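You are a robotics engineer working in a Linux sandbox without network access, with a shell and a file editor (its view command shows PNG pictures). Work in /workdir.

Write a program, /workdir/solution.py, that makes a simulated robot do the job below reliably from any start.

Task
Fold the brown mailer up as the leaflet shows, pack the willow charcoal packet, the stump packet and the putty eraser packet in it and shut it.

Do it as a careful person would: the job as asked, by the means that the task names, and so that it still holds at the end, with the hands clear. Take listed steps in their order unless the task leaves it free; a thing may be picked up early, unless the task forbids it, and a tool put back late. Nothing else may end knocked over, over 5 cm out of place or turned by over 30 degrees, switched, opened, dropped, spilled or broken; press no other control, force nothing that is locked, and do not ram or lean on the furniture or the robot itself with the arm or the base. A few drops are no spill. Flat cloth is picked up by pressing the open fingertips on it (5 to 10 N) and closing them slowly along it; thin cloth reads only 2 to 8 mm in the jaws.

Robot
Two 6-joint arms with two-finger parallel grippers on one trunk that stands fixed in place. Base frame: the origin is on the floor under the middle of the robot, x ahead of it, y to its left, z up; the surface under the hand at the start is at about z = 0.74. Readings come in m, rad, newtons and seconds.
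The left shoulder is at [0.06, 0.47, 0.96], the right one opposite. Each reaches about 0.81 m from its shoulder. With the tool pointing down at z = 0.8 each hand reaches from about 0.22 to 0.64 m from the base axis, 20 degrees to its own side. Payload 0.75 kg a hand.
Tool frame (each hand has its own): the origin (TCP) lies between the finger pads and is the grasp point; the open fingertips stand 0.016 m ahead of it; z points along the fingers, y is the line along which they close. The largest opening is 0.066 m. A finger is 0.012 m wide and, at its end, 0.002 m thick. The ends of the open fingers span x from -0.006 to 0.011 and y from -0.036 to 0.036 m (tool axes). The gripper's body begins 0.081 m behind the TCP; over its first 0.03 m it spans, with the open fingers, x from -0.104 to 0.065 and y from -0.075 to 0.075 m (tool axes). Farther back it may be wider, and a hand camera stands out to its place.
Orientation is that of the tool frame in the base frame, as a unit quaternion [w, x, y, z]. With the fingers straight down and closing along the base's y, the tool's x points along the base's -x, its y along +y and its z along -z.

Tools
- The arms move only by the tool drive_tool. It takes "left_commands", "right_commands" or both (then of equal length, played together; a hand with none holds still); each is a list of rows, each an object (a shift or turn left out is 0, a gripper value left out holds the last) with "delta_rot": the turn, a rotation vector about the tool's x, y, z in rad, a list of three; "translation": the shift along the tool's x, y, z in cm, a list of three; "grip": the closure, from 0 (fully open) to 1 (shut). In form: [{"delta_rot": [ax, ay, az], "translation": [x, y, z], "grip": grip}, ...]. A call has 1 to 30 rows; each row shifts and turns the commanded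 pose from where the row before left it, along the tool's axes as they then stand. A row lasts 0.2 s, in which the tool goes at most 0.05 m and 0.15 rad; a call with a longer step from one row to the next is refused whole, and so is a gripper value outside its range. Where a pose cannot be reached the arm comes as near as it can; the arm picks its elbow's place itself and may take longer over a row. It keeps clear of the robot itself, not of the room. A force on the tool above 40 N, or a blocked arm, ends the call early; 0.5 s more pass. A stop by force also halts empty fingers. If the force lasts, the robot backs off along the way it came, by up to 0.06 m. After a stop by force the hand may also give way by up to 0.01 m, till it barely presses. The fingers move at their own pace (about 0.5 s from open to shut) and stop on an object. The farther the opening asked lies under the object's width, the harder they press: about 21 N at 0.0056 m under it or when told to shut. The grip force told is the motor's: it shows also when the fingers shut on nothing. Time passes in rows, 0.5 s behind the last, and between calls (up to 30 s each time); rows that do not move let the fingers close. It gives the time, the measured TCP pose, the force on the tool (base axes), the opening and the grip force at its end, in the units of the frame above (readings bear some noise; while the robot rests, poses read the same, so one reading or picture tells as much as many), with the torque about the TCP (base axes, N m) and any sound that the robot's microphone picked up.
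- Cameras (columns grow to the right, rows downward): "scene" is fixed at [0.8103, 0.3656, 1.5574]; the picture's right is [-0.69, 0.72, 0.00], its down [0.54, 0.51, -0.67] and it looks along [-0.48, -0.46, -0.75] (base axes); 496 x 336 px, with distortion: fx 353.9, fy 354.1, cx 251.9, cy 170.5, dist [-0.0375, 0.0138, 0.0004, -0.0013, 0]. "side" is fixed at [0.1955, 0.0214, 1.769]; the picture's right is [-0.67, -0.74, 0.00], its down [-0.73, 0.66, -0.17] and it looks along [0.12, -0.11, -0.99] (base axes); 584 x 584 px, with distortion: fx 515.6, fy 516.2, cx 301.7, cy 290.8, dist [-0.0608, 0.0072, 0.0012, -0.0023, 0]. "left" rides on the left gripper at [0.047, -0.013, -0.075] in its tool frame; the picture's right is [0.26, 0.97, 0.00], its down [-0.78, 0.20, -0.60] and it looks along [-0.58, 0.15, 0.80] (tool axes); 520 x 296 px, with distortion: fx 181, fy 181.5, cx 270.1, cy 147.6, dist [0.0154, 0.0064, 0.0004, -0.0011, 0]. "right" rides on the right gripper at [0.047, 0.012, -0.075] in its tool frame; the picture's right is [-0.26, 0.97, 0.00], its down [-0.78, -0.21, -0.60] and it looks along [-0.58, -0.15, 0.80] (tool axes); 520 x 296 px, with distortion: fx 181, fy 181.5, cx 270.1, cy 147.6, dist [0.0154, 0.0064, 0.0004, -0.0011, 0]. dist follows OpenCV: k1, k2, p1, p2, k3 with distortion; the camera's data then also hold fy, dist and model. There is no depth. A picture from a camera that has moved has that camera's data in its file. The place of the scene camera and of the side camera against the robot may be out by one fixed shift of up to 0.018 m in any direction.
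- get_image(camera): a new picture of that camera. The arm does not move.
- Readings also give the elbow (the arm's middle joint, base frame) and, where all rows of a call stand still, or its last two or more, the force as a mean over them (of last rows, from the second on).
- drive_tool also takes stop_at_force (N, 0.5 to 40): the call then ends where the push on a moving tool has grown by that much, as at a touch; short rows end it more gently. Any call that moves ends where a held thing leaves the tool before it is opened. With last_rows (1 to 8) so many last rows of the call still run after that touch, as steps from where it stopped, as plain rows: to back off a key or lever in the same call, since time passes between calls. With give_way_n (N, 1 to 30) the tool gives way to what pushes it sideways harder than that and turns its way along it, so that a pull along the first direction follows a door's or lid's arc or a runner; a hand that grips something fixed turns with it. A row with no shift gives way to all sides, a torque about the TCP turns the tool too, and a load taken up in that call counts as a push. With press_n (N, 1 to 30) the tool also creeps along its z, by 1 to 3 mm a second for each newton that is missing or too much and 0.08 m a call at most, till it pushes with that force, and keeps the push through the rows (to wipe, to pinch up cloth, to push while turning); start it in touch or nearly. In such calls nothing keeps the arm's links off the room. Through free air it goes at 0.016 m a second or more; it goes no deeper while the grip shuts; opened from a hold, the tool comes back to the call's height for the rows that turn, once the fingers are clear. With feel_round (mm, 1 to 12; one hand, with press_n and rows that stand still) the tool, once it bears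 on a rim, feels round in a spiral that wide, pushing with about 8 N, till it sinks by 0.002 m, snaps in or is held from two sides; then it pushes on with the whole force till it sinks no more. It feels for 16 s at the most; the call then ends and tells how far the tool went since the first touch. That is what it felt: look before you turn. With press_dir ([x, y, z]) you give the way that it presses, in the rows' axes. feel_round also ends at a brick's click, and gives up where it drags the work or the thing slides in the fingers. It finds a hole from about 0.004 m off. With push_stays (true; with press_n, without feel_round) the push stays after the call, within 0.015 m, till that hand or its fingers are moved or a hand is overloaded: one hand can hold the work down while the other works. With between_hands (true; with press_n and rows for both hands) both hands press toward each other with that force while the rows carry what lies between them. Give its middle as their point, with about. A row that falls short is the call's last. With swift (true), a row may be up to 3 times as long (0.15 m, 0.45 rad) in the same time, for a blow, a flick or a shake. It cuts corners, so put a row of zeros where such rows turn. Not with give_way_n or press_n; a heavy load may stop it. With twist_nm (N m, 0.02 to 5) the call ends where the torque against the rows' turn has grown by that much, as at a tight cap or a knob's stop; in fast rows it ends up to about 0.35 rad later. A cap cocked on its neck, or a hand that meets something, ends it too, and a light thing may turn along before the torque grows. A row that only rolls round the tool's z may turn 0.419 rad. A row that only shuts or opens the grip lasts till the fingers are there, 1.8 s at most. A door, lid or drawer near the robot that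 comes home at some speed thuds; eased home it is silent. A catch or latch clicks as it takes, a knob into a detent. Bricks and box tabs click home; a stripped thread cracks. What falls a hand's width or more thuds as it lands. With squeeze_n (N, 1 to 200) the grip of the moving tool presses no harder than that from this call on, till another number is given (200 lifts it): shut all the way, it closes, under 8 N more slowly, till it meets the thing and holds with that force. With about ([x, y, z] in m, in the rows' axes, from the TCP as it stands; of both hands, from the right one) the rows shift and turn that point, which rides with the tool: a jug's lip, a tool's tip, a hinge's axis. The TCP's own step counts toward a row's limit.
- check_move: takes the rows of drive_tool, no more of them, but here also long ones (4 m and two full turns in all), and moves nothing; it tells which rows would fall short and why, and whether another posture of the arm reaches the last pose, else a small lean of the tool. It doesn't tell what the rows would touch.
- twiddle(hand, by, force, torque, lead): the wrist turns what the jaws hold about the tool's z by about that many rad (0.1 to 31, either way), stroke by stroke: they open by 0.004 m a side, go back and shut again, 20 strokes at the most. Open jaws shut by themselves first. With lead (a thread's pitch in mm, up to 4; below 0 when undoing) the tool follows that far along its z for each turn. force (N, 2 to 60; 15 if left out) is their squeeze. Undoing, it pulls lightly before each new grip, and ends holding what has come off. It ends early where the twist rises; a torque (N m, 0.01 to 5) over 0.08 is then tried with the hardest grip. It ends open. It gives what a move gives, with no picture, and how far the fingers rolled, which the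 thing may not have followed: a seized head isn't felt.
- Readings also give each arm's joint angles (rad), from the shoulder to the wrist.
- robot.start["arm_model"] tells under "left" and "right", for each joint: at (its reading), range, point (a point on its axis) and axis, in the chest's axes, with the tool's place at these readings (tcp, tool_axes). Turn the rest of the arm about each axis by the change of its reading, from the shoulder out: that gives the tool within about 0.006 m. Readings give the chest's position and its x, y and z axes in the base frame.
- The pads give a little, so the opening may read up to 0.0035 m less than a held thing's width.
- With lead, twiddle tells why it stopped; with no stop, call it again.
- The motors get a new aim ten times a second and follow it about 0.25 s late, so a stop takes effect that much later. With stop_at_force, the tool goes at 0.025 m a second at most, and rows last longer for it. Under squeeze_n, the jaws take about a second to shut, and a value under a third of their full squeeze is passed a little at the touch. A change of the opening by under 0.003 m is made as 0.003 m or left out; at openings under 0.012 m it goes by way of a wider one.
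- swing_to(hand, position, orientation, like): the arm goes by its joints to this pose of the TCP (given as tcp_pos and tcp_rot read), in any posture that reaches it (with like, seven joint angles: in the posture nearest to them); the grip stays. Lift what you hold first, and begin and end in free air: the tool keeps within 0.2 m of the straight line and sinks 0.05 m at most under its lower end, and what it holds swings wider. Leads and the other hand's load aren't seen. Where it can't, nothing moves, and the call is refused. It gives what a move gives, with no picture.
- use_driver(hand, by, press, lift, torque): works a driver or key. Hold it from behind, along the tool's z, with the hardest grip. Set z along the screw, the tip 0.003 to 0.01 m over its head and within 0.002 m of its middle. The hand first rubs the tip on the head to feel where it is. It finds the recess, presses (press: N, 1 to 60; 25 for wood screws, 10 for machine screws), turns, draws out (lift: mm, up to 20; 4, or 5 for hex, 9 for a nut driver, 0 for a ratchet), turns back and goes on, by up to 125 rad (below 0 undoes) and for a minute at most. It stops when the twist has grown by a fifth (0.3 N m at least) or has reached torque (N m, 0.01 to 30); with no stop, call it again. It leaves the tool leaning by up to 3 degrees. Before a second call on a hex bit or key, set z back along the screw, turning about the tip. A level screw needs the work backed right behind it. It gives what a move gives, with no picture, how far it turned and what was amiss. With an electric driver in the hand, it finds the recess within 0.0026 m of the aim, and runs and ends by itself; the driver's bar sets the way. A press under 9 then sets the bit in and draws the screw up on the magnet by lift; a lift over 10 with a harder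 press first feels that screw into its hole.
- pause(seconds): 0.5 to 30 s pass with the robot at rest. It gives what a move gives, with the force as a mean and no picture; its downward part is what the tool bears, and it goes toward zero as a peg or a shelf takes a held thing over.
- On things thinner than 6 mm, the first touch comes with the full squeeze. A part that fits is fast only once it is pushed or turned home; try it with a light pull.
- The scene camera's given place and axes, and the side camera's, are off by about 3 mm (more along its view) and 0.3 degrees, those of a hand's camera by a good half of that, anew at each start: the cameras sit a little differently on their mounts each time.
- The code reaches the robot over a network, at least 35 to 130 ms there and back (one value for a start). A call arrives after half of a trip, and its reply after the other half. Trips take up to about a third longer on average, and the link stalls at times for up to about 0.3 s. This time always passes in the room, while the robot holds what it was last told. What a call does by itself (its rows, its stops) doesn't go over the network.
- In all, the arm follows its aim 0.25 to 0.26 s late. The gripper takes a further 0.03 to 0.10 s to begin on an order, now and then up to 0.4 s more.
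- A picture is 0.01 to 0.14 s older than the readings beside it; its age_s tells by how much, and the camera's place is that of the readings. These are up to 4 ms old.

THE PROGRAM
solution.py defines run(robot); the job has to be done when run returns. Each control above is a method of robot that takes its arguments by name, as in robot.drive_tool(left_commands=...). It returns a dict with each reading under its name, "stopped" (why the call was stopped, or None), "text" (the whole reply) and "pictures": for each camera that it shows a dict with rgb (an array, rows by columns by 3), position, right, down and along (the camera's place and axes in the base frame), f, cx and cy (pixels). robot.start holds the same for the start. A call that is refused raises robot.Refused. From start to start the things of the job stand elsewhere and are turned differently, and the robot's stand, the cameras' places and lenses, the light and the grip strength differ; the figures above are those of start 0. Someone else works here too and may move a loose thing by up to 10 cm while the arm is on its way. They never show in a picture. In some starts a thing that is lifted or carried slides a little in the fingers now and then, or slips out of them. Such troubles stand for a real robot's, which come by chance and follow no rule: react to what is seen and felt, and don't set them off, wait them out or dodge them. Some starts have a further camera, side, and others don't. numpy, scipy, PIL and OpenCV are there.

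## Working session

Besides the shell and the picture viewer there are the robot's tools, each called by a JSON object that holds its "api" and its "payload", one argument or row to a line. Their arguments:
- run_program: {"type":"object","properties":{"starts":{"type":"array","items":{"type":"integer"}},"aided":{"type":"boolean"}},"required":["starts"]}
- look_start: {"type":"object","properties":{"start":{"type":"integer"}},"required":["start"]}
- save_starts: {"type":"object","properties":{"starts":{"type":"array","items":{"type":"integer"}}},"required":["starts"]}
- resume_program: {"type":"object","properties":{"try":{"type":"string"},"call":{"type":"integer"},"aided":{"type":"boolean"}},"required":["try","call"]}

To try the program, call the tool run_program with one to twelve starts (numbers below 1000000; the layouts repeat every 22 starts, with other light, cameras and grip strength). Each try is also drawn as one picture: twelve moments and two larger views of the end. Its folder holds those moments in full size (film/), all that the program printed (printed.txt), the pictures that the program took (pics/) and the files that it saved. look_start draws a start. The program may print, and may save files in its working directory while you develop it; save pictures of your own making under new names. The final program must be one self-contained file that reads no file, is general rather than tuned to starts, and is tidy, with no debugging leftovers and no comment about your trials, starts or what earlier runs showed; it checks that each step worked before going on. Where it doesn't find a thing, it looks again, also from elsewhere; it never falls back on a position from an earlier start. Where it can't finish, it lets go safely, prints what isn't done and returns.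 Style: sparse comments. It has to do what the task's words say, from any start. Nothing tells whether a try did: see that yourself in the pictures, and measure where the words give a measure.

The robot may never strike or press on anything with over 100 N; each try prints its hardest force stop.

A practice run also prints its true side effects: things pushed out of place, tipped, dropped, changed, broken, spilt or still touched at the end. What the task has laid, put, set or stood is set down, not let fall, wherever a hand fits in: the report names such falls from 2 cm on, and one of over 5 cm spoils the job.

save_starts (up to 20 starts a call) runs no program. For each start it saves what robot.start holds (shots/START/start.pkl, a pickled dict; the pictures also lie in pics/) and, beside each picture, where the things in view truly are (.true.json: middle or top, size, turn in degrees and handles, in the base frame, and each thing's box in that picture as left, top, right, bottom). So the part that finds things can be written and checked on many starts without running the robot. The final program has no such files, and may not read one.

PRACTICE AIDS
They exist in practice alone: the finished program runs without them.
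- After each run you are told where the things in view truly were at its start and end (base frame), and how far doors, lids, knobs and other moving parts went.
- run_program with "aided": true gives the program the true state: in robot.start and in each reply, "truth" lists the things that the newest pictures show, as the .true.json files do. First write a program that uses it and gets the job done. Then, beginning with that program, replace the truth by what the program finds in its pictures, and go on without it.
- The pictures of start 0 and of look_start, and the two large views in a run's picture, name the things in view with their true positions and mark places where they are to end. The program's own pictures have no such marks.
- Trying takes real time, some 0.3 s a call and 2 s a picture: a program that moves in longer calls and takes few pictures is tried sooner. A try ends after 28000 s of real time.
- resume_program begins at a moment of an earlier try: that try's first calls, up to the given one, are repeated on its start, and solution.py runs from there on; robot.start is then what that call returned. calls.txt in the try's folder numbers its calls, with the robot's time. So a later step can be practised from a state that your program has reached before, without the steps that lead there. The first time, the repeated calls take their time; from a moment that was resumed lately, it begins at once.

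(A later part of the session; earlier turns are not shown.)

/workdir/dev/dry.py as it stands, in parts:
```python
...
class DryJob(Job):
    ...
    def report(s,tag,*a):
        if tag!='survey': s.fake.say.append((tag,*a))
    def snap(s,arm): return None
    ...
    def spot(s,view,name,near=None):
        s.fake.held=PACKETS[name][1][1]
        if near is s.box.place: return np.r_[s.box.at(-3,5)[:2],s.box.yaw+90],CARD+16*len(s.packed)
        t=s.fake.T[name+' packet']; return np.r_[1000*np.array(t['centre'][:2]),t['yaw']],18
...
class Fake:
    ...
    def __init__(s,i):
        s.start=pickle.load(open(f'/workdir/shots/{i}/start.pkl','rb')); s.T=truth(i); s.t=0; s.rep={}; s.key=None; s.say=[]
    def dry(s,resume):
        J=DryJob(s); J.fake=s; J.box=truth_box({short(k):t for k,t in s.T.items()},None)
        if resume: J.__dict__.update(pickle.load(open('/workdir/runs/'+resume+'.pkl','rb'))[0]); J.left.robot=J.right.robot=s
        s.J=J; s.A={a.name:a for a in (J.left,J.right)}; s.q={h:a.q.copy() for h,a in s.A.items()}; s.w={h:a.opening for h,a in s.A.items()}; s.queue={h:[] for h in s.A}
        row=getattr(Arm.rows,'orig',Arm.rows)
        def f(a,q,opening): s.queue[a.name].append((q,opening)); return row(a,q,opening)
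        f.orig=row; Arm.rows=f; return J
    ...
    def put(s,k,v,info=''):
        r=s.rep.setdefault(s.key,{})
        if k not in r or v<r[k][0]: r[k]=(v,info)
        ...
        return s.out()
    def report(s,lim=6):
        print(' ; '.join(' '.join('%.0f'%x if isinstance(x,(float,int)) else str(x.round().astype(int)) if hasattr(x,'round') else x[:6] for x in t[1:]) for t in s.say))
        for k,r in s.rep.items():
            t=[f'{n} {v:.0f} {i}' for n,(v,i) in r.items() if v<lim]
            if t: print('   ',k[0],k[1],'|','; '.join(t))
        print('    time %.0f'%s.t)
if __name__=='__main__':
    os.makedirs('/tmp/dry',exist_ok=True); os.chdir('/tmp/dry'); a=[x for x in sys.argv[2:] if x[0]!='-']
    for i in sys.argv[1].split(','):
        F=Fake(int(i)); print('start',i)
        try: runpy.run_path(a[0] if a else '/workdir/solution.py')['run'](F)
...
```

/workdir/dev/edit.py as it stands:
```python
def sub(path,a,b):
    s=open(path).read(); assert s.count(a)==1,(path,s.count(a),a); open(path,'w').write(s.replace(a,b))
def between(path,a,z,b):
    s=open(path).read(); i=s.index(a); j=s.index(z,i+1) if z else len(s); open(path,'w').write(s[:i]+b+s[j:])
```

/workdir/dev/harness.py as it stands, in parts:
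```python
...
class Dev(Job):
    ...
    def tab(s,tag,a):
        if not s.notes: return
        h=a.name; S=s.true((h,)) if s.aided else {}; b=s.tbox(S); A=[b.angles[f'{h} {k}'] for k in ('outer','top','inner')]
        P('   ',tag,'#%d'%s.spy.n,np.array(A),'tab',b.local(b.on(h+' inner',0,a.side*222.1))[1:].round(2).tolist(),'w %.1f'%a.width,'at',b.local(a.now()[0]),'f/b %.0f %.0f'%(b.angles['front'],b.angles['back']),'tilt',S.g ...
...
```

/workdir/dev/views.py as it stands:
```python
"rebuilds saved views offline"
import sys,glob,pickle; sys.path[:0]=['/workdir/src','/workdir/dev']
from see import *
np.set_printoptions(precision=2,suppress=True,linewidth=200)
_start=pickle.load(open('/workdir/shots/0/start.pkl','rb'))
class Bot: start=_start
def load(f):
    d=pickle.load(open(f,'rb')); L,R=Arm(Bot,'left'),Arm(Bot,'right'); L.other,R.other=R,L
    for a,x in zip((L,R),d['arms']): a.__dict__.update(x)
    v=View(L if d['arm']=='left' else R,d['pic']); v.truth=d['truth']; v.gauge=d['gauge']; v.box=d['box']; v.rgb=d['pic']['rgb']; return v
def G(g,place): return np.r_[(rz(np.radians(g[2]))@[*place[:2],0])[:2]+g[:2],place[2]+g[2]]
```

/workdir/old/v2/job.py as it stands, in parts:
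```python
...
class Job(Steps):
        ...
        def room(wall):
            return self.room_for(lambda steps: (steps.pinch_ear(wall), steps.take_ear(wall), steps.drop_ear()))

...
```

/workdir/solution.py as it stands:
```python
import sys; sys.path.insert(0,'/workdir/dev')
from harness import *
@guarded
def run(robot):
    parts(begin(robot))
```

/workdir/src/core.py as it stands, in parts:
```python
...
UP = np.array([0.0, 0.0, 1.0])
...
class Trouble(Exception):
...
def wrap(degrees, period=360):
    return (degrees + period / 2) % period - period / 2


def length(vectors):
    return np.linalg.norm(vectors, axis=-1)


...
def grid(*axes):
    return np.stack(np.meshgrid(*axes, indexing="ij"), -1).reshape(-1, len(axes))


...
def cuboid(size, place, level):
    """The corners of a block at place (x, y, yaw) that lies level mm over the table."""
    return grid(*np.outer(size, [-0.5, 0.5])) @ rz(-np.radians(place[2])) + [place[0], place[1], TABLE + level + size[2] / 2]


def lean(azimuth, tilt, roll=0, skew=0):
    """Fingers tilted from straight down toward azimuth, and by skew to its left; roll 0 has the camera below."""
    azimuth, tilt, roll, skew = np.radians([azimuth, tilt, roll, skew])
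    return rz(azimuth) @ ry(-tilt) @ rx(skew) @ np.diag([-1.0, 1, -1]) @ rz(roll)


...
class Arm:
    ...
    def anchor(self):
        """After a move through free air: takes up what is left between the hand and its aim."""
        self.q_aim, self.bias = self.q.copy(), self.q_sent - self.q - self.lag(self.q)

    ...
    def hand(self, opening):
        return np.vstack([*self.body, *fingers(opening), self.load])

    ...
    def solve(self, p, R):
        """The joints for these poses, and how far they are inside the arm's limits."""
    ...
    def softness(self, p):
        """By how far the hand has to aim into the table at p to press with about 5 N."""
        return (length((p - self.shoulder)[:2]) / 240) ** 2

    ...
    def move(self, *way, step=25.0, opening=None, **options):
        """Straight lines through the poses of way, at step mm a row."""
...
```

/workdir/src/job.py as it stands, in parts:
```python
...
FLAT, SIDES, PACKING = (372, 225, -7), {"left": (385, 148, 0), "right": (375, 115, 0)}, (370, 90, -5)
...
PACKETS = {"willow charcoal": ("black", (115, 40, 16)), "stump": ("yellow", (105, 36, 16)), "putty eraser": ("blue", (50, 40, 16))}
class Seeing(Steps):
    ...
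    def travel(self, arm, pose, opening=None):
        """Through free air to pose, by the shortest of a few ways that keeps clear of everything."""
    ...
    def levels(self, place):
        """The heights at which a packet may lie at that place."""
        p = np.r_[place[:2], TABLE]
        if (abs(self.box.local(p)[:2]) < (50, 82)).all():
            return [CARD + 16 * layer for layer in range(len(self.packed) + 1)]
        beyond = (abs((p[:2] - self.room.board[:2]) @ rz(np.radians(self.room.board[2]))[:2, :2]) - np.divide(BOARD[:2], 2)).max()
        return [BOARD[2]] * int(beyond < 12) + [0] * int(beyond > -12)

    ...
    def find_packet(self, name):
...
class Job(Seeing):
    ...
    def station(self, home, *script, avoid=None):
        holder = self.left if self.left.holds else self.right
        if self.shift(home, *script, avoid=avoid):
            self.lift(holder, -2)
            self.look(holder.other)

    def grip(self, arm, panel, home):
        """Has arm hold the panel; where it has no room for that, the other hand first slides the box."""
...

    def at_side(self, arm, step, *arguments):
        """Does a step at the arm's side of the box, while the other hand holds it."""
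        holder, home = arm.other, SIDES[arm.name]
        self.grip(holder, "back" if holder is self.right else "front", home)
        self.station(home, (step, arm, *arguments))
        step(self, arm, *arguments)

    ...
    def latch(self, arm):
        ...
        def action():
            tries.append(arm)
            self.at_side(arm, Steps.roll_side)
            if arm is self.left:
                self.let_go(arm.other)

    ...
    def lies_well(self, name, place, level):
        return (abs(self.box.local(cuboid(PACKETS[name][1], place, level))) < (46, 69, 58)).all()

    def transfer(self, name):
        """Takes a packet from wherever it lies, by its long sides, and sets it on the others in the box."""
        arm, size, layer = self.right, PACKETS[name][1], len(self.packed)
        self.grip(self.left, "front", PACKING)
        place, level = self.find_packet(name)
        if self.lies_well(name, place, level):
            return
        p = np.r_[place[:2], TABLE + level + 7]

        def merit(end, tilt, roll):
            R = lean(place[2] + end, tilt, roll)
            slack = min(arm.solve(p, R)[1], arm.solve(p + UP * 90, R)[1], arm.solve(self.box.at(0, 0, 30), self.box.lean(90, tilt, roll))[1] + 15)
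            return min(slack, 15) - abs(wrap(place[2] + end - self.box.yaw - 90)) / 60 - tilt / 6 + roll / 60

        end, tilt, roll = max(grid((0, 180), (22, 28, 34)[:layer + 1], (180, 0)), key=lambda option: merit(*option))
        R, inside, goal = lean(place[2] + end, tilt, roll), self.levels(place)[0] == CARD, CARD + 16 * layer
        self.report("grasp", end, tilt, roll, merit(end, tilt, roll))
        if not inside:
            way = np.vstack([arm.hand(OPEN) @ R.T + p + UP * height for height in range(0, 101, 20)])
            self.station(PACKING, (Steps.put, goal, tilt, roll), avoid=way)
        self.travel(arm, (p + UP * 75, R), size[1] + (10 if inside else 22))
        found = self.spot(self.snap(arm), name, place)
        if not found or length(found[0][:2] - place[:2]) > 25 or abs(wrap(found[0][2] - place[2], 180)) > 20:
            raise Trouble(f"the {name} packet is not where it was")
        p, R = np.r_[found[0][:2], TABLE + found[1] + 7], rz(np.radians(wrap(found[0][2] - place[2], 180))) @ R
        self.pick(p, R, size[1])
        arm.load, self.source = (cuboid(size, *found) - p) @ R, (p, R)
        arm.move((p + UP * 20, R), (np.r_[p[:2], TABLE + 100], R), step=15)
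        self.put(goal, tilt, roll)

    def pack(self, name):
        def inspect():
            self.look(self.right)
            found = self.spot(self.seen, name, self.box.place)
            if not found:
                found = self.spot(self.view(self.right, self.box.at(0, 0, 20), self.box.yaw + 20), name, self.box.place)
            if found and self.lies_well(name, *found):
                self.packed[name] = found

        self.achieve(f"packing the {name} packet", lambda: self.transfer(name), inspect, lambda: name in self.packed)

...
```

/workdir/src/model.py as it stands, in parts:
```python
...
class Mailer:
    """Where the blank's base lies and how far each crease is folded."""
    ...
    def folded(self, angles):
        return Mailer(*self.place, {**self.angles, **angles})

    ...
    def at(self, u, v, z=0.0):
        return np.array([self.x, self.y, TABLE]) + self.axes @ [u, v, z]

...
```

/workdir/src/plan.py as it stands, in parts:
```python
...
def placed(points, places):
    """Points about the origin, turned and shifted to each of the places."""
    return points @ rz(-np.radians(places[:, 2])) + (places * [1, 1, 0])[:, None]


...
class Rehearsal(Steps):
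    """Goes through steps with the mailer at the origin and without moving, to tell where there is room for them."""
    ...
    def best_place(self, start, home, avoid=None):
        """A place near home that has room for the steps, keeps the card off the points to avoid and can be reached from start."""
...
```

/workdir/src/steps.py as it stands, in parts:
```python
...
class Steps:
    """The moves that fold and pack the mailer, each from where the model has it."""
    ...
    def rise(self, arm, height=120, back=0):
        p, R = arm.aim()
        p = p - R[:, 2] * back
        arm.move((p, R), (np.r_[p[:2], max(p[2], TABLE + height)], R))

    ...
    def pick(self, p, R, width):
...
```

```bash
cd /workdir && cat > /tmp/t.py <<'E'
import sys; sys.path[:0]=['/workdir/dev']
from views import *
from job import *
J=Job(Bot); J.box=Mailer(385,148,0).folded({'front':89,'back':89,'left outer':42,'right outer':42})
for A,place in ((J.left,(385,148,0)),(J.left,(320,130,-14)),(J.right,(375,115,0)),(J.right,(362,130,7))):
    r=Rehearsal(J,[(Steps.roll_side,A)]); g=getattr(r,A.name); p,R=map(np.array,zip(*g.poses)); places=np.array([place],float)
    q,sl=A.solve(placed(p,places),rz(np.radians(places[:,2]))[:,None]@R); print(A.name,place,sl[0].round()); print(np.degrees(q[0,[0,20,-9,-7,-5,-1]]).round())
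E
python3 /tmp/t.py
```

```text
left (385, 148, 0) [16. 19. 21. 24. 26. 28. 29. 31. 32. 34. 34. 34. 34. 34. 33. 33. 32. 31. 30. 23. 21. 21. 21. 21. 21. 20. 20. 20. 20. 20. 23. 27. 30. 30. 25. 33. 27. 28. 28. 28. 30. 30.]
[[ -18.   -4.  130.    6.   42.  158.]
 [ -43.   27.  116.   19.   28.  121.]
 [ -45.   29.  113.   26.   37.  115.]
 [ -41.   15.  117.   13.   40.  129.]
 [ -21.   17.  135.  -97.   35. -118.]
 [ -16.    7.  137.  -83.   37. -131.]]
left (320, 130, -14) [ 2.  3. 13. 14. 16. 18. 20. 22. 24. 26. 31. 31. 31. 30. 30. 29. 28. 27. 26. 18. 17. 17. 16. 16. 16. 16. 16. 16. 15. 15. 18. 22. 25. 25. 21. 29. 33. 33. 33. 33. 37. 37.]
[[ -20.   -4.  130.    2.   41.  172.]
 [ -49.   24.  123.   19.   24.  128.]
 [ -52.   26.  120.   29.   32.  119.]
 [ -47.   11.  123.   12.   36.  138.]
 [ -24.   16.  136.  -88.   40. -118.]
 [ -18.    7.  137.  -75.   44. -129.]]
right (375, 115, 0) [46. 36. 40. 42. 44. 46. 48. 51. 53. 55. 55. 49. 44. 40. 36. 33. 31. 30. 30. 32. 31. 31. 32. 34. 35. 36. 38. 39. 40. 41. 34. 26. 17. 17. 51. 41. -1. -1.  0. -1. -1. -1.]
[[  56.   20.   98.  -19.   53. -114.]
 [  65.   59.   53.  -19.   62. -107.]
 [  66.   64.   44.  -21.   74. -109.]
 [  65.   49.   57.  -18.   67. -109.]
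 [  57.   35.   99.  102.    6.  145.]
 [  57.   26.  106.   82.    6.  165.]]
right (362, 130, 7) [46. 35. 39. 41. 43. 46. 48. 50. 52. 54. 49. 44. 39. 35. 32. 29. 27. 26. 26. 28. 28. 28. 29. 31. 32. 33. 35. 36. 37. 38. 31. 23. 14. 14. 47. 37.  5.  5.  5.  5.  6.  6.]
[[  55.   22.   94.  -17.   53. -123.]
 [  66.   60.   51.  -18.   61. -114.]
 [  67.   65.   42.  -21.   73. -116.]
 [  65.   50.   55.  -17.   66. -116.]
 [  56.   37.   95.   83.   12.  159.]
 [  55.   28.  102.   74.   13.  167.]]
```

```bash
cd /workdir && python3 - <<'E'
import sys; sys.path.insert(0,'dev')
from edit import *
t='src/steps.py'
between(t,"        arm.move((p - R[:, 2] * 40, R), (box.at(u, s * 85, 88), R))","    def bend_lid",'''        strip = box.at(u, s * 84.5, 66)
        arm.move((p - R[:, 2] * 40, R), (strip + UP * 26, R))
        arm.move((strip + UP * 10, R), step=5, opening=5)
        arm.anchor()
        arm.pressing = True
        arm.move((strip - UP * (2 + 1.5 * arm.softness(p)), R), step=3)
        self.tab("pressed", arm)
        arm.pressing = False
        self.rise(arm, back=70)

''')
E
time python3 dev/dry.py 18,6,0,1,2,3,4,5,7,8,9,10,11,12,13,14,15,16,17,19,20,21 2>&1 | cut -c1-420
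```

```text
start 18
[362 220 -21] 16 ; [362 220 -21] 21 ; [376 220 -21] 11 ; [320 220  -7] 18 ; [320 220  -7] 16 ; [320 166  -7] 4 ; [418 220 -28] 6 ; [348 220  -7] 10 ; [348 220  -7] 9 ; [362 130  14] 10 ; [334 130   0] 17
    left back ear at_side/grip/hold | room 5 [418.   6. 776.]
    rolling in the left wall action/at_side/roll_side | room 1 [186. 230. 830.]
    rolling in the left wall achieve/action/let_go | room 3 [349. -67. 776.]
    time 654
Traceback (most recent call last):
  File "/workdir/dev/dry.py", line 94, in <module>
    try: runpy.run_path(a[0] if a else '/workdir/solution.py')['run'](F)
         ~~~~~~~~~~~~~~~~~~~~~~~~~~~~~~~~~~~~~~~~~~~~~~~~~~~~~~~~~~~~^^^
  File "/workdir/dev/harness.py", line 132, in run
    try: f(robot)
         ~^^^^^^^
  File "/workdir/solution.py", line 5, in run
    parts(begin(robot))
    ~~~~~^^^^^^^^^^^^^^
  File "/workdir/dev/harness.py", line 122, in parts
    for n in names.split(): getattr(J,n)(); J.save(n)
                            ~~~~~~~~~~~~^^
  File "/workdir/src/job.py", line 409, in packets
    self.pack(name)
    ~~~~~~~~~^^^^^^
  File "/workdir/src/job.py", line 350, in pack
    self.achieve(f"packing the {name} packet", lambda: self.transfer(name), inspect, lambda: name in self.packed)
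    ~~~~~~~~~~~~^^^^^^^^^^^^^^^^^^^^^^^^^^^^^^^^^^^^^^^^^^^^^^^^^^^^^^^^^^^^^^^^^^^^^^^^^^^^^^^^^^^^^^^^^^^^^^^^^
  File "/workdir/src/job.py", line 218, in achieve
    action()
    ~~~~~~^^
  File "/workdir/src/job.py", line 350, in <lambda>
    self.achieve(f"packing the {name} packet", lambda: self.transfer(name), inspect, lambda: name in self.packed)
                                                       ~~~~~~~~~~~~~^^^^^^
  File "/workdir/src/job.py", line 315, in transfer
    place, level = self.find_packet(name)
                   ~~~~~~~~~~~~~~~~^^^^^^
  File "/workdir/src/job.py", line 151, in find_packet
    view = self.view(self.right, np.array([x, y, TABLE + 20]), distance=340)
  File "/workdir/src/job.py", line 70, in view
    self.travel(arm, (p, R), OPEN)
    ~~~~~~~~~~~^^^^^^^^^^^^^^^^^^^
  File "/workdir/src/job.py", line 52, in travel
    arm.drive(min(routes, key=lambda route: route[0])[1], opening)
    ~~~~~~~~~^^^^^^^^^^^^^^^^^^^^^^^^^^^^^^^^^^^^^^^^^^^^^^^^^^^^^
  File "/workdir/src/core.py", line 221, in drive
    reply = self.call("drive_tool", **{self.name + "_commands": rows}, **options)
  File "/workdir/src/core.py", line 116, in call
    reply = getattr(self.robot, control)(**arguments)
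  File "/workdir/dev/dry.py", line 83, in drive_tool
    return s.out()
           ~~~~~^^
  File "/workdir/dev/dry.py", line 54, in out
    q=s.q[h]; g=-a.side; o[h+'_joint angles']=[g*q[0],q[1],0,q[2],g*q[3],q[4],g*q[5]]; o[h+'_tcp_pos']=a.forward(q)[0]/1000; o[h+'_contact_force']=[0,0,0]; o[h+'_gripper_width']=max(s.w[h],s.grasp(h))/1000
                                                                                                                                                                                             ~~~~~~~^^^
  File "/workdir/dev/dry.py", line 58, in grasp
    return 54 if 'pinch_ear' in st else s.held if 'transfer' in st and 'station' not in st and 'grip' not in st else 3
                                        ^^^^^^
AttributeError: 'Fake' object has no attribute 'held'
real	0m10.765s
user	0m10.651s
sys	0m0.200s
```

```bash
cd /workdir && sed -i 's/s.T=truth(i); s.t=0;/s.T=truth(i); s.held=3; s.t=0;/' dev/dry.py && (python3 dev/dry.py 18,6,0,1,2,3,4,5,7,8,9 > /tmp/d1.txt 2>&1 & python3 dev/dry.py 10,11,12,13,14,15,16,17,19,20,21 > /tmp/d2.txt 2>&1; wait); cat /tmp/d1.txt /tmp/d2.txt | sed -E 's/\[ */[/g; s/  +/ /g; s/ ; / /g; s/action\/|at_side\/|achieve\/|<lambda>\///g' | grep -v '^ time' | cut -c1-330
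```

```text
start 18
packing the putty eraser packet: the right arm cannot reach [442. 63. 840.]
TROUBLE packing the putty eraser packet the right arm cannot reach [442. 63. 840.] ('packing the putty eraser packet', 'transfer/put/travel')
[362 220 -21] 16 [362 220 -21] 21 [376 220 -21] 11 [320 220 -7] 18 [320 220 -7] 16 [320 166 -7] 4 [418 220 -28] 6 [348 220 -7] 10 [348 220 -7] 9 [362 130 14] 10 [334 130 0] 17 0 22 180 13 [320 94 -7] 17 0 22 180 13 [320 112 -7] 15 180 22 180 12 [446 58 7] -5
 left back ear grip/hold | room 5 [418. 6. 776.]
 rolling in the left wall roll_side | room 1 [186. 230. 830.]
 rolling in the left wall let_go | room 3 [349. -67. 776.]
 packing the willow charcoal packet transfer/pick | room -12 [373. -158. 762.]
 packing the willow charcoal packet transfer | room -2 [357. -184. 772.]
 packing the stump packet transfer/pick | room -12 [415. -86. 762.]
 packing the stump packet transfer | room -2 [401. -111. 772.]
 packing the putty eraser packet transfer/pick | room -12 [417. -58. 762.]
 packing the putty eraser packet transfer | room -2 [433. -32. 772.]
start 6
[348 256 -21] 15 [348 256 -21] 21 [390 148 0] 17 [390 148 0] 8 [390 148 0] 12 [390 148 0] 12 [390 148 0] 15 [376 112 0] 16 [376 112 0] 15 [376 112 0] 14 [376 112 0] 19 [376 112 0] 25 0 22 180 12 [376 94 -7] 18 0 22 180 12 [376 94 -7] 18 0 22 180 12 [376 94 -7] 18 [376 94 -7] 20
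 packing the willow charcoal packet transfer/pick | room -12 [497. -367. 762.]
 packing the willow charcoal packet transfer | room -2 [512. -394. 772.]
 packing the stump packet transfer/pick | room -12 [456. -294. 762.]
 packing the stump packet transfer | room -2 [470. -320. 772.]
 packing the putty eraser packet transfer/pick | room -12 [443. -273. 762.]
 packing the putty eraser packet transfer | room -2 [428. -246. 772.]
start 0
[348 256 -21] 15 [348 256 -21] 21 [390 148 0] 17 [390 148 0] 8 [390 148 0] 12 [390 148 0] 12 [390 148 0] 15 [376 112 0] 15 [376 112 0] 15 [376 184 0] 16 [376 112 0] 19 [376 112 0] 25 0 22 180 13 [376 94 -7] 18 0 22 180 13 [376 94 -7] 18 180 22 180 13 [376 94 -7] 18 [376 94 -7] 18
 packing the willow charcoal packet transfer/pick | room -12 [377. -332. 762.]
 packing the willow charcoal packet transfer | room -2 [377. -363. 772.]
 packing the stump packet transfer/pick | room -12 [376. -249. 762.]
 packing the stump packet transfer | room -2 [376. -278. 772.]
 packing the putty eraser packet transfer/pick | room -12 [363. -224. 762.]
 packing the putty eraser packet transfer | room -2 [363. -193. 772.]
start 1
[362 220 -21] 16 [362 220 -21] 21 [390 220 -14] 16 [376 148 0] 18 [376 148 0] 17 [376 148 0] 16 [348 166 7] 11 [348 166 7] 18 [362 148 0] 17 [376 112 0] 19 [376 112 0] 25 0 22 180 14 [376 94 -7] 18 0 22 180 14 [376 94 -7] 18 0 34 180 -2 [376 94 -7] 22 [376 94 -7] 13
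 packing the willow charcoal packet transfer/pick | room -12 [460. -166. 762.]
 packing the willow charcoal packet transfer | room -2 [429. -170. 772.]
 packing the stump packet transfer/pick | room -12 [542. -152. 762.]
 packing the stump packet transfer | room -2 [513. -156. 772.]
 packing the putty eraser packet transfer/pick | room -13 [565. -148. 761.]
 packing the putty eraser packet transfer | room -3 [596. -143. 771.]
start 2
[348 256 -21] 15 [348 256 -21] 21 [390 148 0] 17 [390 148 0] 8 [390 148 0] 12 [390 148 0] 12 [390 148 0] 15 [376 112 0] 16 [376 112 0] 15 [376 130 0] 18 [376 112 0] 19 [376 112 0] 25 180 22 180 14 [376 94 -7] 18 180 22 180 14 [376 94 -7] 18 180 22 180 14 [376 94 -7] 18 [376 94 -7] 20
 packing the willow charcoal packet transfer/pick | room -12 [433. -293. 762.]
 packing the willow charcoal packet transfer | room -2 [464. -292. 772.]
 packing the stump packet transfer/pick | room -12 [408. -293. 762.]
 packing the stump packet transfer | room -2 [379. -293. 772.]
 packing the putty eraser packet transfer/pick | room -12 [325. -294. 762.]
 packing the putty eraser packet transfer | room -2 [294. -294. 772.]
start 3
[390 220 -14] 15 [390 220 -14] 14 [390 220 -14] 16 [376 148 0] 18 [376 148 0] 17 [376 148 0] 16 [376 112 0] 16 [376 112 0] 15 [348 148 0] 18 [376 112 0] 19 [376 112 0] 25 180 22 180 12 [376 94 -7] 18 180 22 180 12 [376 94 -7] 18 180 22 180 12 [376 94 -7] 18 [376 94 -7] 20
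 packing the willow charcoal packet transfer/pick | room -12 [404. -247. 762.]
 packing the willow charcoal packet transfer | room -2 [388. -221. 772.]
 packing the stump packet transfer/pick | room -12 [417. -269. 762.]
 packing the stump packet transfer | room -2 [432. -294. 772.]
 packing the putty eraser packet transfer/pick | room -12 [460. -340. 762.]
 packing the putty eraser packet transfer | room -2 [476. -367. 772.]
start 4
[390 220 -14] 15 [390 220 -14] 14 [390 220 -14] 16 [376 148 0] 18 [376 148 0] 17 [376 148 0] 16 [362 166 7] 15 [362 166 7] 20 [334 148 -7] 11 [376 112 0] 19 [376 112 0] 25 180 22 180 14 [376 94 -7] 18 180 22 180 14 [376 94 -7] 18 180 22 180 14 [376 94 -7] 18 [376 94 -7] 13
 packing the willow charcoal packet transfer/pick | room -12 [485. -208. 762.]
 packing the willow charcoal packet transfer | room -2 [516. -214. 772.]
 packing the stump packet transfer/pick | room -12 [461. -202. 762.]
 packing the stump packet transfer | room -2 [433. -196. 772.]
 packing the putty eraser packet transfer/pick | room -12 [380. -185. 762.]
 packing the putty eraser packet transfer | room -2 [350. -178. 772.]
start 5
[390 220 -14] 15 [390 220 -14] 14 [390 220 -14] 16 [362 166 0] 17 [362 166 0] 16 [362 166 0] 13 [348 184 7] 12 [348 184 7] 18 [334 256 0] 15 [376 112 0] 19 [376 112 0] 25 0 22 180 13 [376 94 -7] 18 180 22 180 13 [376 94 -7] 18 180 22 180 13 [376 94 -7] 18 [376 112 0] 15
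 packing the willow charcoal packet transfer/pick | room -12 [366. -157. 762.]
 packing the willow charcoal packet transfer | room -2 [362. -126. 772.]
 packing the stump packet transfer/pick | room -12 [381. -180. 762.]
 packing the stump packet transfer | room -2 [385. -209. 772.]
 packing the putty eraser packet transfer/pick | room -12 [392. -262. 762.]
 packing the putty eraser packet transfer | room -2 [396. -293. 772.]
start 7
[390 220 -14] 15 [390 220 -14] 14 [390 220 -14] 16 [376 148 0] 18 [376 148 0] 17 [376 148 0] 16 [376 112 0] 16 [376 112 0] 15 [376 148 0] 16 [376 112 0] 19 [376 112 0] 25 0 22 180 14 [376 94 -7] 18 0 22 180 14 [376 94 -7] 18 0 22 180 14 [376 94 -7] 18 [376 94 -7] 20
 packing the willow charcoal packet transfer/pick | room -12 [377. -275. 762.]
 packing the willow charcoal packet transfer | room -2 [346. -278. 772.]
 packing the stump packet transfer/pick | room -12 [459. -265. 762.]
 packing the stump packet transfer | room -2 [430. -268. 772.]
 packing the putty eraser packet transfer/pick | room -12 [483. -261. 762.]
 packing the putty eraser packet transfer | room -2 [514. -257. 772.]
start 8
[348 220 -7] 24 [348 256 -21] 15 [348 256 -21] 21 [390 148 0] 17 [390 148 0] 8 [390 148 0] 12 [390 148 0] 12 [390 148 0] 15 [376 112 0] 16 [376 112 0] 15 [376 112 0] 18 [376 112 0] 19 [376 112 0] 25 0 22 180 14 [376 94 -7] 18 0 22 180 14 [376 94 -7] 18 0 22 180 14 [376 94 -7] 18 [376 94 -7] 20
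 packing the willow charcoal packet transfer/pick | room -12 [365. -313. 762.]
 packing the willow charcoal packet transfer | room -2 [334. -315. 772.]
 packing the stump packet transfer/pick | room -12 [448. -307. 762.]
 packing the stump packet transfer | room -2 [419. -309. 772.]
 packing the putty eraser packet transfer/pick | room -12 [474. -306. 762.]
 packing the putty eraser packet transfer | room -2 [504. -303. 772.]
start 9
[390 220 -14] 15 [390 220 -14] 14 [390 220 -14] 16 [376 148 0] 18 [376 148 0] 17 [376 148 0] 16 [376 112 0] 16 [376 112 0] 15 [376 112 0] 22 [376 112 0] 19 [376 112 0] 25 0 22 180 14 [376 94 -7] 18 0 22 180 14 [376 94 -7] 18 0 22 180 14 [376 94 -7] 18 [376 94 -7] 17
 packing the willow charcoal packet transfer/pick | room -12 [433. -304. 762.]
 packing the willow charcoal packet transfer | room -2 [409. -323. 772.]
 packing the stump packet transfer/pick | room -12 [499. -253. 762.]
 packing the stump packet transfer | room -2 [476. -271. 772.]
 packing the putty eraser packet transfer/pick | room -12 [519. -237. 762.]
 packing the putty eraser packet transfer | room -2 [543. -218. 772.]
start 10
[362 220 -21] 16 [362 220 -21] 21 [390 220 -14] 16 [390 220 -14] 16 [390 220 -14] 16 [376 148 0] 16 [348 112 0] 16 [348 112 0] 14 [348 112 0] 22 [376 112 0] 19 [376 112 0] 25 0 22 180 13 [320 130 7] -1 0 22 180 12 [334 112 -7] 17 180 22 180 13 [334 112 -7] 17 [334 112 -7] 13
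 packing the willow charcoal packet station/shift/carry | room 1 [184. 255. 834.]
 packing the willow charcoal packet transfer/station/lift | room -1 [175. 256. 832.]
 packing the willow charcoal packet transfer/pick | room -12 [511. -97. 762.]
 packing the willow charcoal packet transfer | room -2 [521. -68. 772.]
 packing the stump packet station/shift/carry | room 1 [181. 258. 834.]
 packing the stump packet transfer/pick | room -12 [486. -177. 762.]
 packing the stump packet transfer | room -2 [495. -149. 772.]
 packing the putty eraser packet transfer/pick | room -12 [490. -204. 762.]
 packing the putty eraser packet transfer | room -2 [480. -233. 772.]
start 11
[390 220 -14] 15 [390 220 -14] 14 [390 220 -14] 16 [376 148 0] 18 [376 148 0] 17 [376 148 0] 16 [376 112 0] 16 [376 112 0] 15 [362 130 0] 16 [376 112 0] 19 [376 112 0] 25 180 22 180 14 [376 94 -7] 18 0 22 180 12 [376 94 -7] 18 0 22 180 12 [376 94 -7] 18 [376 94 -7] 20
 packing the willow charcoal packet transfer/pick | room -12 [457. -373. 762.]
 packing the willow charcoal packet transfer | room -2 [478. -395. 772.]
 packing the stump packet transfer/pick | room -12 [410. -303. 762.]
 packing the stump packet transfer | room -2 [430. -325. 772.]
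 packing the putty eraser packet transfer/pick | room -12 [393. -285. 762.]
 packing the putty eraser packet transfer | room -2 [372. -263. 772.]
start 12
[390 220 -14] 15 [390 220 -14] 14 [390 220 -14] 16 [376 148 0] 18 [376 148 0] 17 [376 148 0] 16 [376 148 0] 12 [376 148 0] 22 [404 112 14] 16 [376 112 0] 19 [376 112 0] 25 180 22 180 12 [376 94 -7] 18 180 22 180 12 [376 94 -7] 18 180 22 180 12 [376 94 -7] 18 [376 94 -7] 15
 packing the willow charcoal packet transfer/pick | room -12 [356. -207. 762.]
 packing the willow charcoal packet transfer | room -2 [343. -179. 772.]
 packing the stump packet transfer/pick | room -12 [366. -231. 762.]
 packing the stump packet transfer | room -2 [378. -257. 772.]
 packing the putty eraser packet transfer/pick | room -12 [401. -306. 762.]
 packing the putty eraser packet transfer | room -2 [414. -334. 772.]
start 13
[390 220 -14] 15 [390 220 -14] 14 [390 220 -14] 16 [390 220 -14] 16 [390 220 -14] 16 [348 112 -7] 15 [334 130 0] 14 [334 130 0] 14 [334 130 0] 14 [376 112 0] 19 [376 112 0] 25 180 22 180 13 [376 94 -7] 18 180 22 180 13 [362 94 -7] 15 180 22 180 13 [362 94 21] -2 [376 130 0] 13
 packing the willow charcoal packet transfer/pick | room -12 [506. -200. 762.]
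 packing the willow charcoal packet transfer | room -2 [514. -230. 772.]
 packing the stump packet transfer/pick | room -12 [499. -176. 762.]
 packing the stump packet transfer | room -2 [492. -148. 772.]
 packing the putty eraser packet transfer/pick | room -12 [478. -96. 762.]
 packing the putty eraser packet transfer | room -2 [470. -66. 772.]
start 14
packing the willow charcoal packet: the right arm cannot reach [578. -120. 840.]
TROUBLE packing the willow charcoal packet the right arm cannot reach [578. -120. 840.] ('packing the willow charcoal packet', 'look/view/travel')
[362 220 -21] 16 [362 220 -21] 21 [390 220 -14] 16 [362 166 0] 17 [362 166 0] 16 [362 166 0] 13 [348 184 7] 11 [348 184 7] 18 [334 166 0] 18 [376 112 0] 19 [376 112 0] 25 180 22 180 -3 [376 94 -7] 18
start 15
[348 220 -7] 24 [348 256 -21] 15 [348 256 -21] 21 [390 148 0] 17 [390 148 0] 8 [390 148 0] 12 [390 148 0] 12 [390 148 0] 15 [334 130 0] 14 [334 130 0] 17 [334 130 0] 20 [376 112 0] 19 [376 112 0] 25 0 22 180 13 [376 94 -7] 18 180 22 180 13 [376 94 -7] 18 180 22 180 13 [348 112 -7] 17 [348 112 -7] 13
 packing the willow charcoal packet transfer/pick | room -12 [499. -277. 762.]
 packing the willow charcoal packet transfer | room -2 [501. -307. 772.]
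 packing the stump packet transfer/pick | room -12 [483. -252. 762.]
 packing the stump packet transfer | room -2 [481. -224. 772.]
 packing the putty eraser packet transfer/pick | room -12 [475. -169. 762.]
 packing the putty eraser packet transfer | room -2 [473. -139. 772.]
start 16
[348 256 -21] 15 [348 256 -21] 21 [390 148 0] 17 [390 148 0] 8 [390 148 0] 12 [390 148 0] 12 [390 148 0] 15 [376 112 0] 16 [376 112 0] 15 [376 112 0] 14 [376 112 0] 19 [376 112 0] 25 0 22 180 13 [376 94 -7] 18 0 22 180 13 [376 94 -7] 18 0 22 180 13 [376 94 -7] 18 [376 94 -7] 20
 packing the willow charcoal packet transfer/pick | room -12 [441. -381. 762.]
 packing the willow charcoal packet transfer | room -2 [436. -412. 772.]
 packing the stump packet transfer/pick | room -12 [455. -299. 762.]
 packing the stump packet transfer | room -2 [450. -328. 772.]
 packing the putty eraser packet transfer/pick | room -12 [460. -275. 762.]
 packing the putty eraser packet transfer | room -2 [464. -244. 772.]
start 17
[390 220 -14] 15 [390 220 -14] 14 [390 220 -14] 16 [376 148 0] 18 [376 148 0] 17 [376 148 0] 16 [376 112 0] 16 [376 112 0] 15 [376 112 0] 24 [376 112 0] 19 [376 112 0] 25 180 22 180 13 [376 94 -7] 18 180 22 180 13 [376 94 -7] 18 180 22 180 13 [376 94 -7] 18 [376 94 -7] 20
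 packing the willow charcoal packet transfer/pick | room -12 [498. -288. 762.]
 packing the willow charcoal packet transfer | room -2 [514. -261. 772.]
 packing the stump packet transfer/pick | room -12 [484. -308. 762.]
 packing the stump packet transfer | room -2 [470. -333. 772.]
 packing the putty eraser packet transfer/pick | room -12 [442. -380. 762.]
 packing the putty eraser packet transfer | room -2 [426. -406. 772.]
start 19
[390 220 -14] 15 [390 220 -14] 14 [390 220 -14] 16 [376 148 0] 18 [376 148 0] 17 [376 148 0] 16 [376 112 0] 16 [376 112 0] 15 [390 166 0] 15 [376 112 0] 19 [376 112 0] 25 180 22 180 14 [376 94 -7] 18 180 22 180 14 [376 94 -7] 18 180 34 180 12 [376 94 -7] 22 [376 94 -7] 20
 packing the willow charcoal packet transfer/pick | room -12 [440. -281. 762.]
 packing the willow charcoal packet transfer | room -2 [470. -288. 772.]
 packing the stump packet transfer/pick | room -12 [417. -274. 762.]
 packing the stump packet transfer | room -2 [388. -267. 772.]
 packing the putty eraser packet transfer/pick | room -13 [337. -253. 761.]
 packing the putty eraser packet transfer | room -3 [307. -246. 771.]
start 20
[390 220 -14] 15 [390 220 -14] 14 [390 220 -14] 16 [390 220 -14] 16 [390 220 -14] 16 [362 184 0] 8 [432 184 -35] 13 [376 184 -7] 16 [376 184 -7] 13 [376 112 0] 19 [376 112 0] 25 180 22 0 10 [376 76 -7] 18 180 22 0 10 [376 76 -7] 17 180 22 180 13 [376 94 0] 14 [376 130 0] 13
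 packing the willow charcoal packet transfer/pick | room -12 [502. -207. 762.]
 packing the willow charcoal packet transfer | room -2 [518. -233. 772.]
 packing the willow charcoal packet transfer/put/set_down | hand 3 [-3. 5. 21.]
 packing the stump packet transfer/pick | room -12 [458. -137. 762.]
 packing the stump packet transfer | room -2 [473. -161. 772.]
 packing the stump packet transfer/put/set_down | hand 5 [-3. 5. 26.]
 packing the putty eraser packet transfer/pick | room -12 [445. -116. 762.]
 packing the putty eraser packet transfer | room -2 [428. -89. 772.]
start 21
[390 220 -14] 15 [390 220 -14] 14 [390 220 -14] 16 [390 220 -14] 16 [390 220 -14] 16 [348 184 7] 13 [348 184 7] 9 [348 184 7] 14 [348 184 -7] 10 [376 112 0] 19 [376 112 0] 25 0 22 180 14 [376 94 -7] 18 0 22 180 14 [376 94 -7] 18 0 22 180 14 [376 94 -7] 18 [376 130 0] 13
 right back ear sweep_ear | room 5 [356. -68. 778.]
 packing the willow charcoal packet transfer/pick | room -12 [385. -144. 762.]
 packing the willow charcoal packet transfer | room -2 [355. -137. 772.]
 packing the stump packet transfer/pick | room -12 [466. -162. 762.]
 packing the stump packet transfer | room -2 [438. -155. 772.]
 packing the putty eraser packet transfer/pick | room -12 [490. -167. 762.]
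 packing the putty eraser packet transfer | room -2 [521. -174. 772.]
```

```bash
cd /workdir && python3 - <<'E'
import sys; sys.path.insert(0,'dev')
from edit import *
j='src/job.py'
between(j,"    def transfer(self","    def pack(self",'''    def choose_grasp(self, p, yaw, level, inside):
        """The hand's attitude for taking a packet at p, and its tilt and roll in the box; moves the box to where both have room."""
        arm, options, plans = self.right, [], []
        for end, tilt, roll, skew in grid((0, 180), (22, 28, 34)[:len(self.packed) + 1], (180, 0), (0, -10, 10)):
            R = lean(yaw + end, tilt, roll, skew)
            slack = min(arm.solve(p, R)[1], arm.solve(p + UP * 80, R)[1], 15)
            options.append((slack - abs(wrap(yaw + end - self.box.yaw - 90)) / 60 - tilt / 6 + roll / 60 - abs(skew) / 2, slack, R, tilt, roll))
        options.sort(key=lambda option: -option[0])
        if inside:
            return options[0][2:]
        for _, slack, R, tilt, roll in options[:8]:
            way = np.vstack([arm.hand(OPEN) @ R.T + p + UP * height for height in range(0, 101, 20)])
            margin = Rehearsal(self, [(Steps.put, level, tilt, roll)]).best_place(self.box.place, PACKING, way)[1]
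            plans.append((min(slack, margin), way, R, tilt, roll))
            if plans[-1][0] > 8:
                break
        _, way, R, tilt, roll = max(plans, key=lambda plan: plan[0])
        self.report("grasp", len(plans), tilt, roll, _)
        self.station(PACKING, (Steps.put, level, tilt, roll), avoid=way)
        return R, tilt, roll

    def transfer(self, name):
        """Takes a packet from wherever it lies, by its long sides, and sets it on the others in the box."""
        arm, size, goal = self.right, PACKETS[name][1], CARD + 16 * len(self.packed)
        self.grip(self.left, "front", PACKING)
        place, level = self.find_packet(name)
        if self.lies_well(name, place, level):
            return
        p, inside = np.r_[place[:2], TABLE + level + 7], self.levels(place)[0] == CARD
        R, tilt, roll = self.choose_grasp(p, place[2], goal, inside)
        self.travel(arm, (p + UP * 75, R), size[1] + (10 if inside else 22))
        found = self.spot(self.snap(arm), name, place)
        if not found or length(found[0][:2] - place[:2]) > 25 or abs(wrap(found[0][2] - place[2], 180)) > 20:
            raise Trouble(f"the {name} packet is not where it was")
        p, R = np.r_[found[0][:2], TABLE + found[1] + 7], rz(np.radians(wrap(found[0][2] - place[2], 180))) @ R
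        self.pick(p, R, size[1])
        arm.load, self.source = (cuboid(size, *found) - p) @ R, (p, R)
        arm.move((p + UP * 20, R), (np.r_[p[:2], TABLE + 100], R), step=15)
        self.put(goal, tilt, roll)

''')
sub(j,'''    def at_side(self, arm, step, *arguments):''','''    def at_side(self, arm, step, *arguments, then=()):''')
sub(j,"self.station(home, (step, arm, *arguments))","self.station(home, (step, arm, *arguments), *then)")
sub(j,"self.at_side(arm, Steps.roll_side)","self.at_side(arm, Steps.roll_side, then=[(Steps.let_go, arm.other)])")
d='dev/dry.py'
sub(d,"if v<lim]","if v<lim and not(n=='room' and k[1].endswith(('transfer','pick')))]")
sub(d,"def report(s,lim=6):","def report(s,lim=5):")
sub(d,"        print(' ; '.join(","        if '-s' in sys.argv: print(' ; '.join(")
sub(d,"        for k,r in s.rep.items():","        print('  margins',*['%.0f'%t[-1] for t in s.say if t[0] in('station','grasp')],'time %.0f'%s.t)\n        for k,r in s.rep.items():")
sub(d,"        print('    time %.0f'%s.t)\n","")
sub(d,"print('start',i)","print('start',i,end='')")
E
cat > dev/alldry.sh <<'E'
cd /workdir; (python3 dev/dry.py 0,1,2,3,4,5,6,7,8,9,10 > /tmp/d1.txt 2>&1 & python3 dev/dry.py 11,12,13,14,15,16,17,18,19,20,21 > /tmp/d2.txt 2>&1; wait); cat /tmp/d1.txt /tmp/d2.txt | sed -E 's/\[ */[/g; s/  +/ /g; s/ ; / /g; s/action\/|at_side\/|achieve\/|<lambda>\///g' | cut -c1-200
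E
sh dev/alldry.sh
```

```text
start 0 margins 15 21 17 8 12 12 15 15 15 16 19 25 15 18 15 18 15 18 18 time 891
start 1 margins 16 21 16 18 17 11 11 18 17 19 25 15 18 15 18 15 18 13 time 868
start 2 margins 15 21 17 8 12 12 15 16 15 18 19 25 15 18 15 18 15 18 20 time 888
start 3 margins 15 14 16 18 17 16 16 15 18 19 25 15 18 15 18 15 18 20 time 867
start 4 margins 15 14 16 18 17 16 15 20 11 19 25 15 18 15 18 15 18 13 time 866
start 5 margins 15 14 16 17 16 13 12 18 15 19 25 15 18 15 18 15 18 15 time 874
start 6 margins 15 21 17 8 12 12 15 16 15 14 19 25 15 18 15 18 15 18 20 time 877
start 7 margins 15 14 16 18 17 16 16 15 16 19 25 15 18 15 18 15 18 20 time 862
start 8 margins 24 15 21 17 8 12 12 15 16 15 18 19 25 15 18 15 18 15 18 20 time 886
start 9 margins 15 14 16 18 17 16 16 15 22 19 25 15 18 15 18 15 18 17 time 854
start 10 margins 16 21 16 16 16 16 16 14 22 19 25 8 8 15 17 15 17 13 time 873
 packing the willow charcoal packet transfer/put/set_down | hand 3 [-3. 5. 21.]
start 11 margins 15 14 16 18 17 16 16 15 16 19 25 15 18 15 18 15 18 20 time 868
start 12 margins 15 14 16 18 17 16 12 22 16 19 25 15 18 15 18 15 18 15 time 859
start 13 margins 15 14 16 16 16 15 14 14 14 19 25 15 18 15 15 13 13 13 time 900
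start 14 margins 16 21 16 17 16 11 11 18 18 19 25 15 18 15 18 15 18 13 time 871
start 15 margins 24 15 21 17 8 12 12 15 14 17 20 19 25 15 18 15 18 15 17 13 time 913
start 16 margins 15 21 17 8 12 12 15 16 15 14 19 25 15 18 15 18 15 18 20 time 875
start 17 margins 15 14 16 18 17 16 16 15 24 19 25 15 18 15 18 15 18 20 time 855
start 18 margins 16 21 11 18 16 4 6 10 9 10 17 15 17 15 15 6 6 13 time 892
 rolling in the left wall roll_side | room 1 [186. 230. 830.]
 rolling in the left wall let_go | room 3 [349. -67. 776.]
start 19 margins 15 14 16 18 17 16 16 15 15 19 25 15 18 15 18 15 22 20 time 865
start 20 margins 15 14 16 16 16 8 13 16 13 19 25 15 18 15 17 14 14 13 time 866
 packing the willow charcoal packet transfer/put/set_down | hand 3 [-3. 5. 21.]
 packing the stump packet transfer/put/set_down | hand 5 [-3. 5. 26.]
start 21 margins 15 14 16 16 16 13 9 14 10 19 25 15 18 15 18 15 18 13 time 863
 right back ear sweep_ear | room 5 [356. -68. 778.]
```

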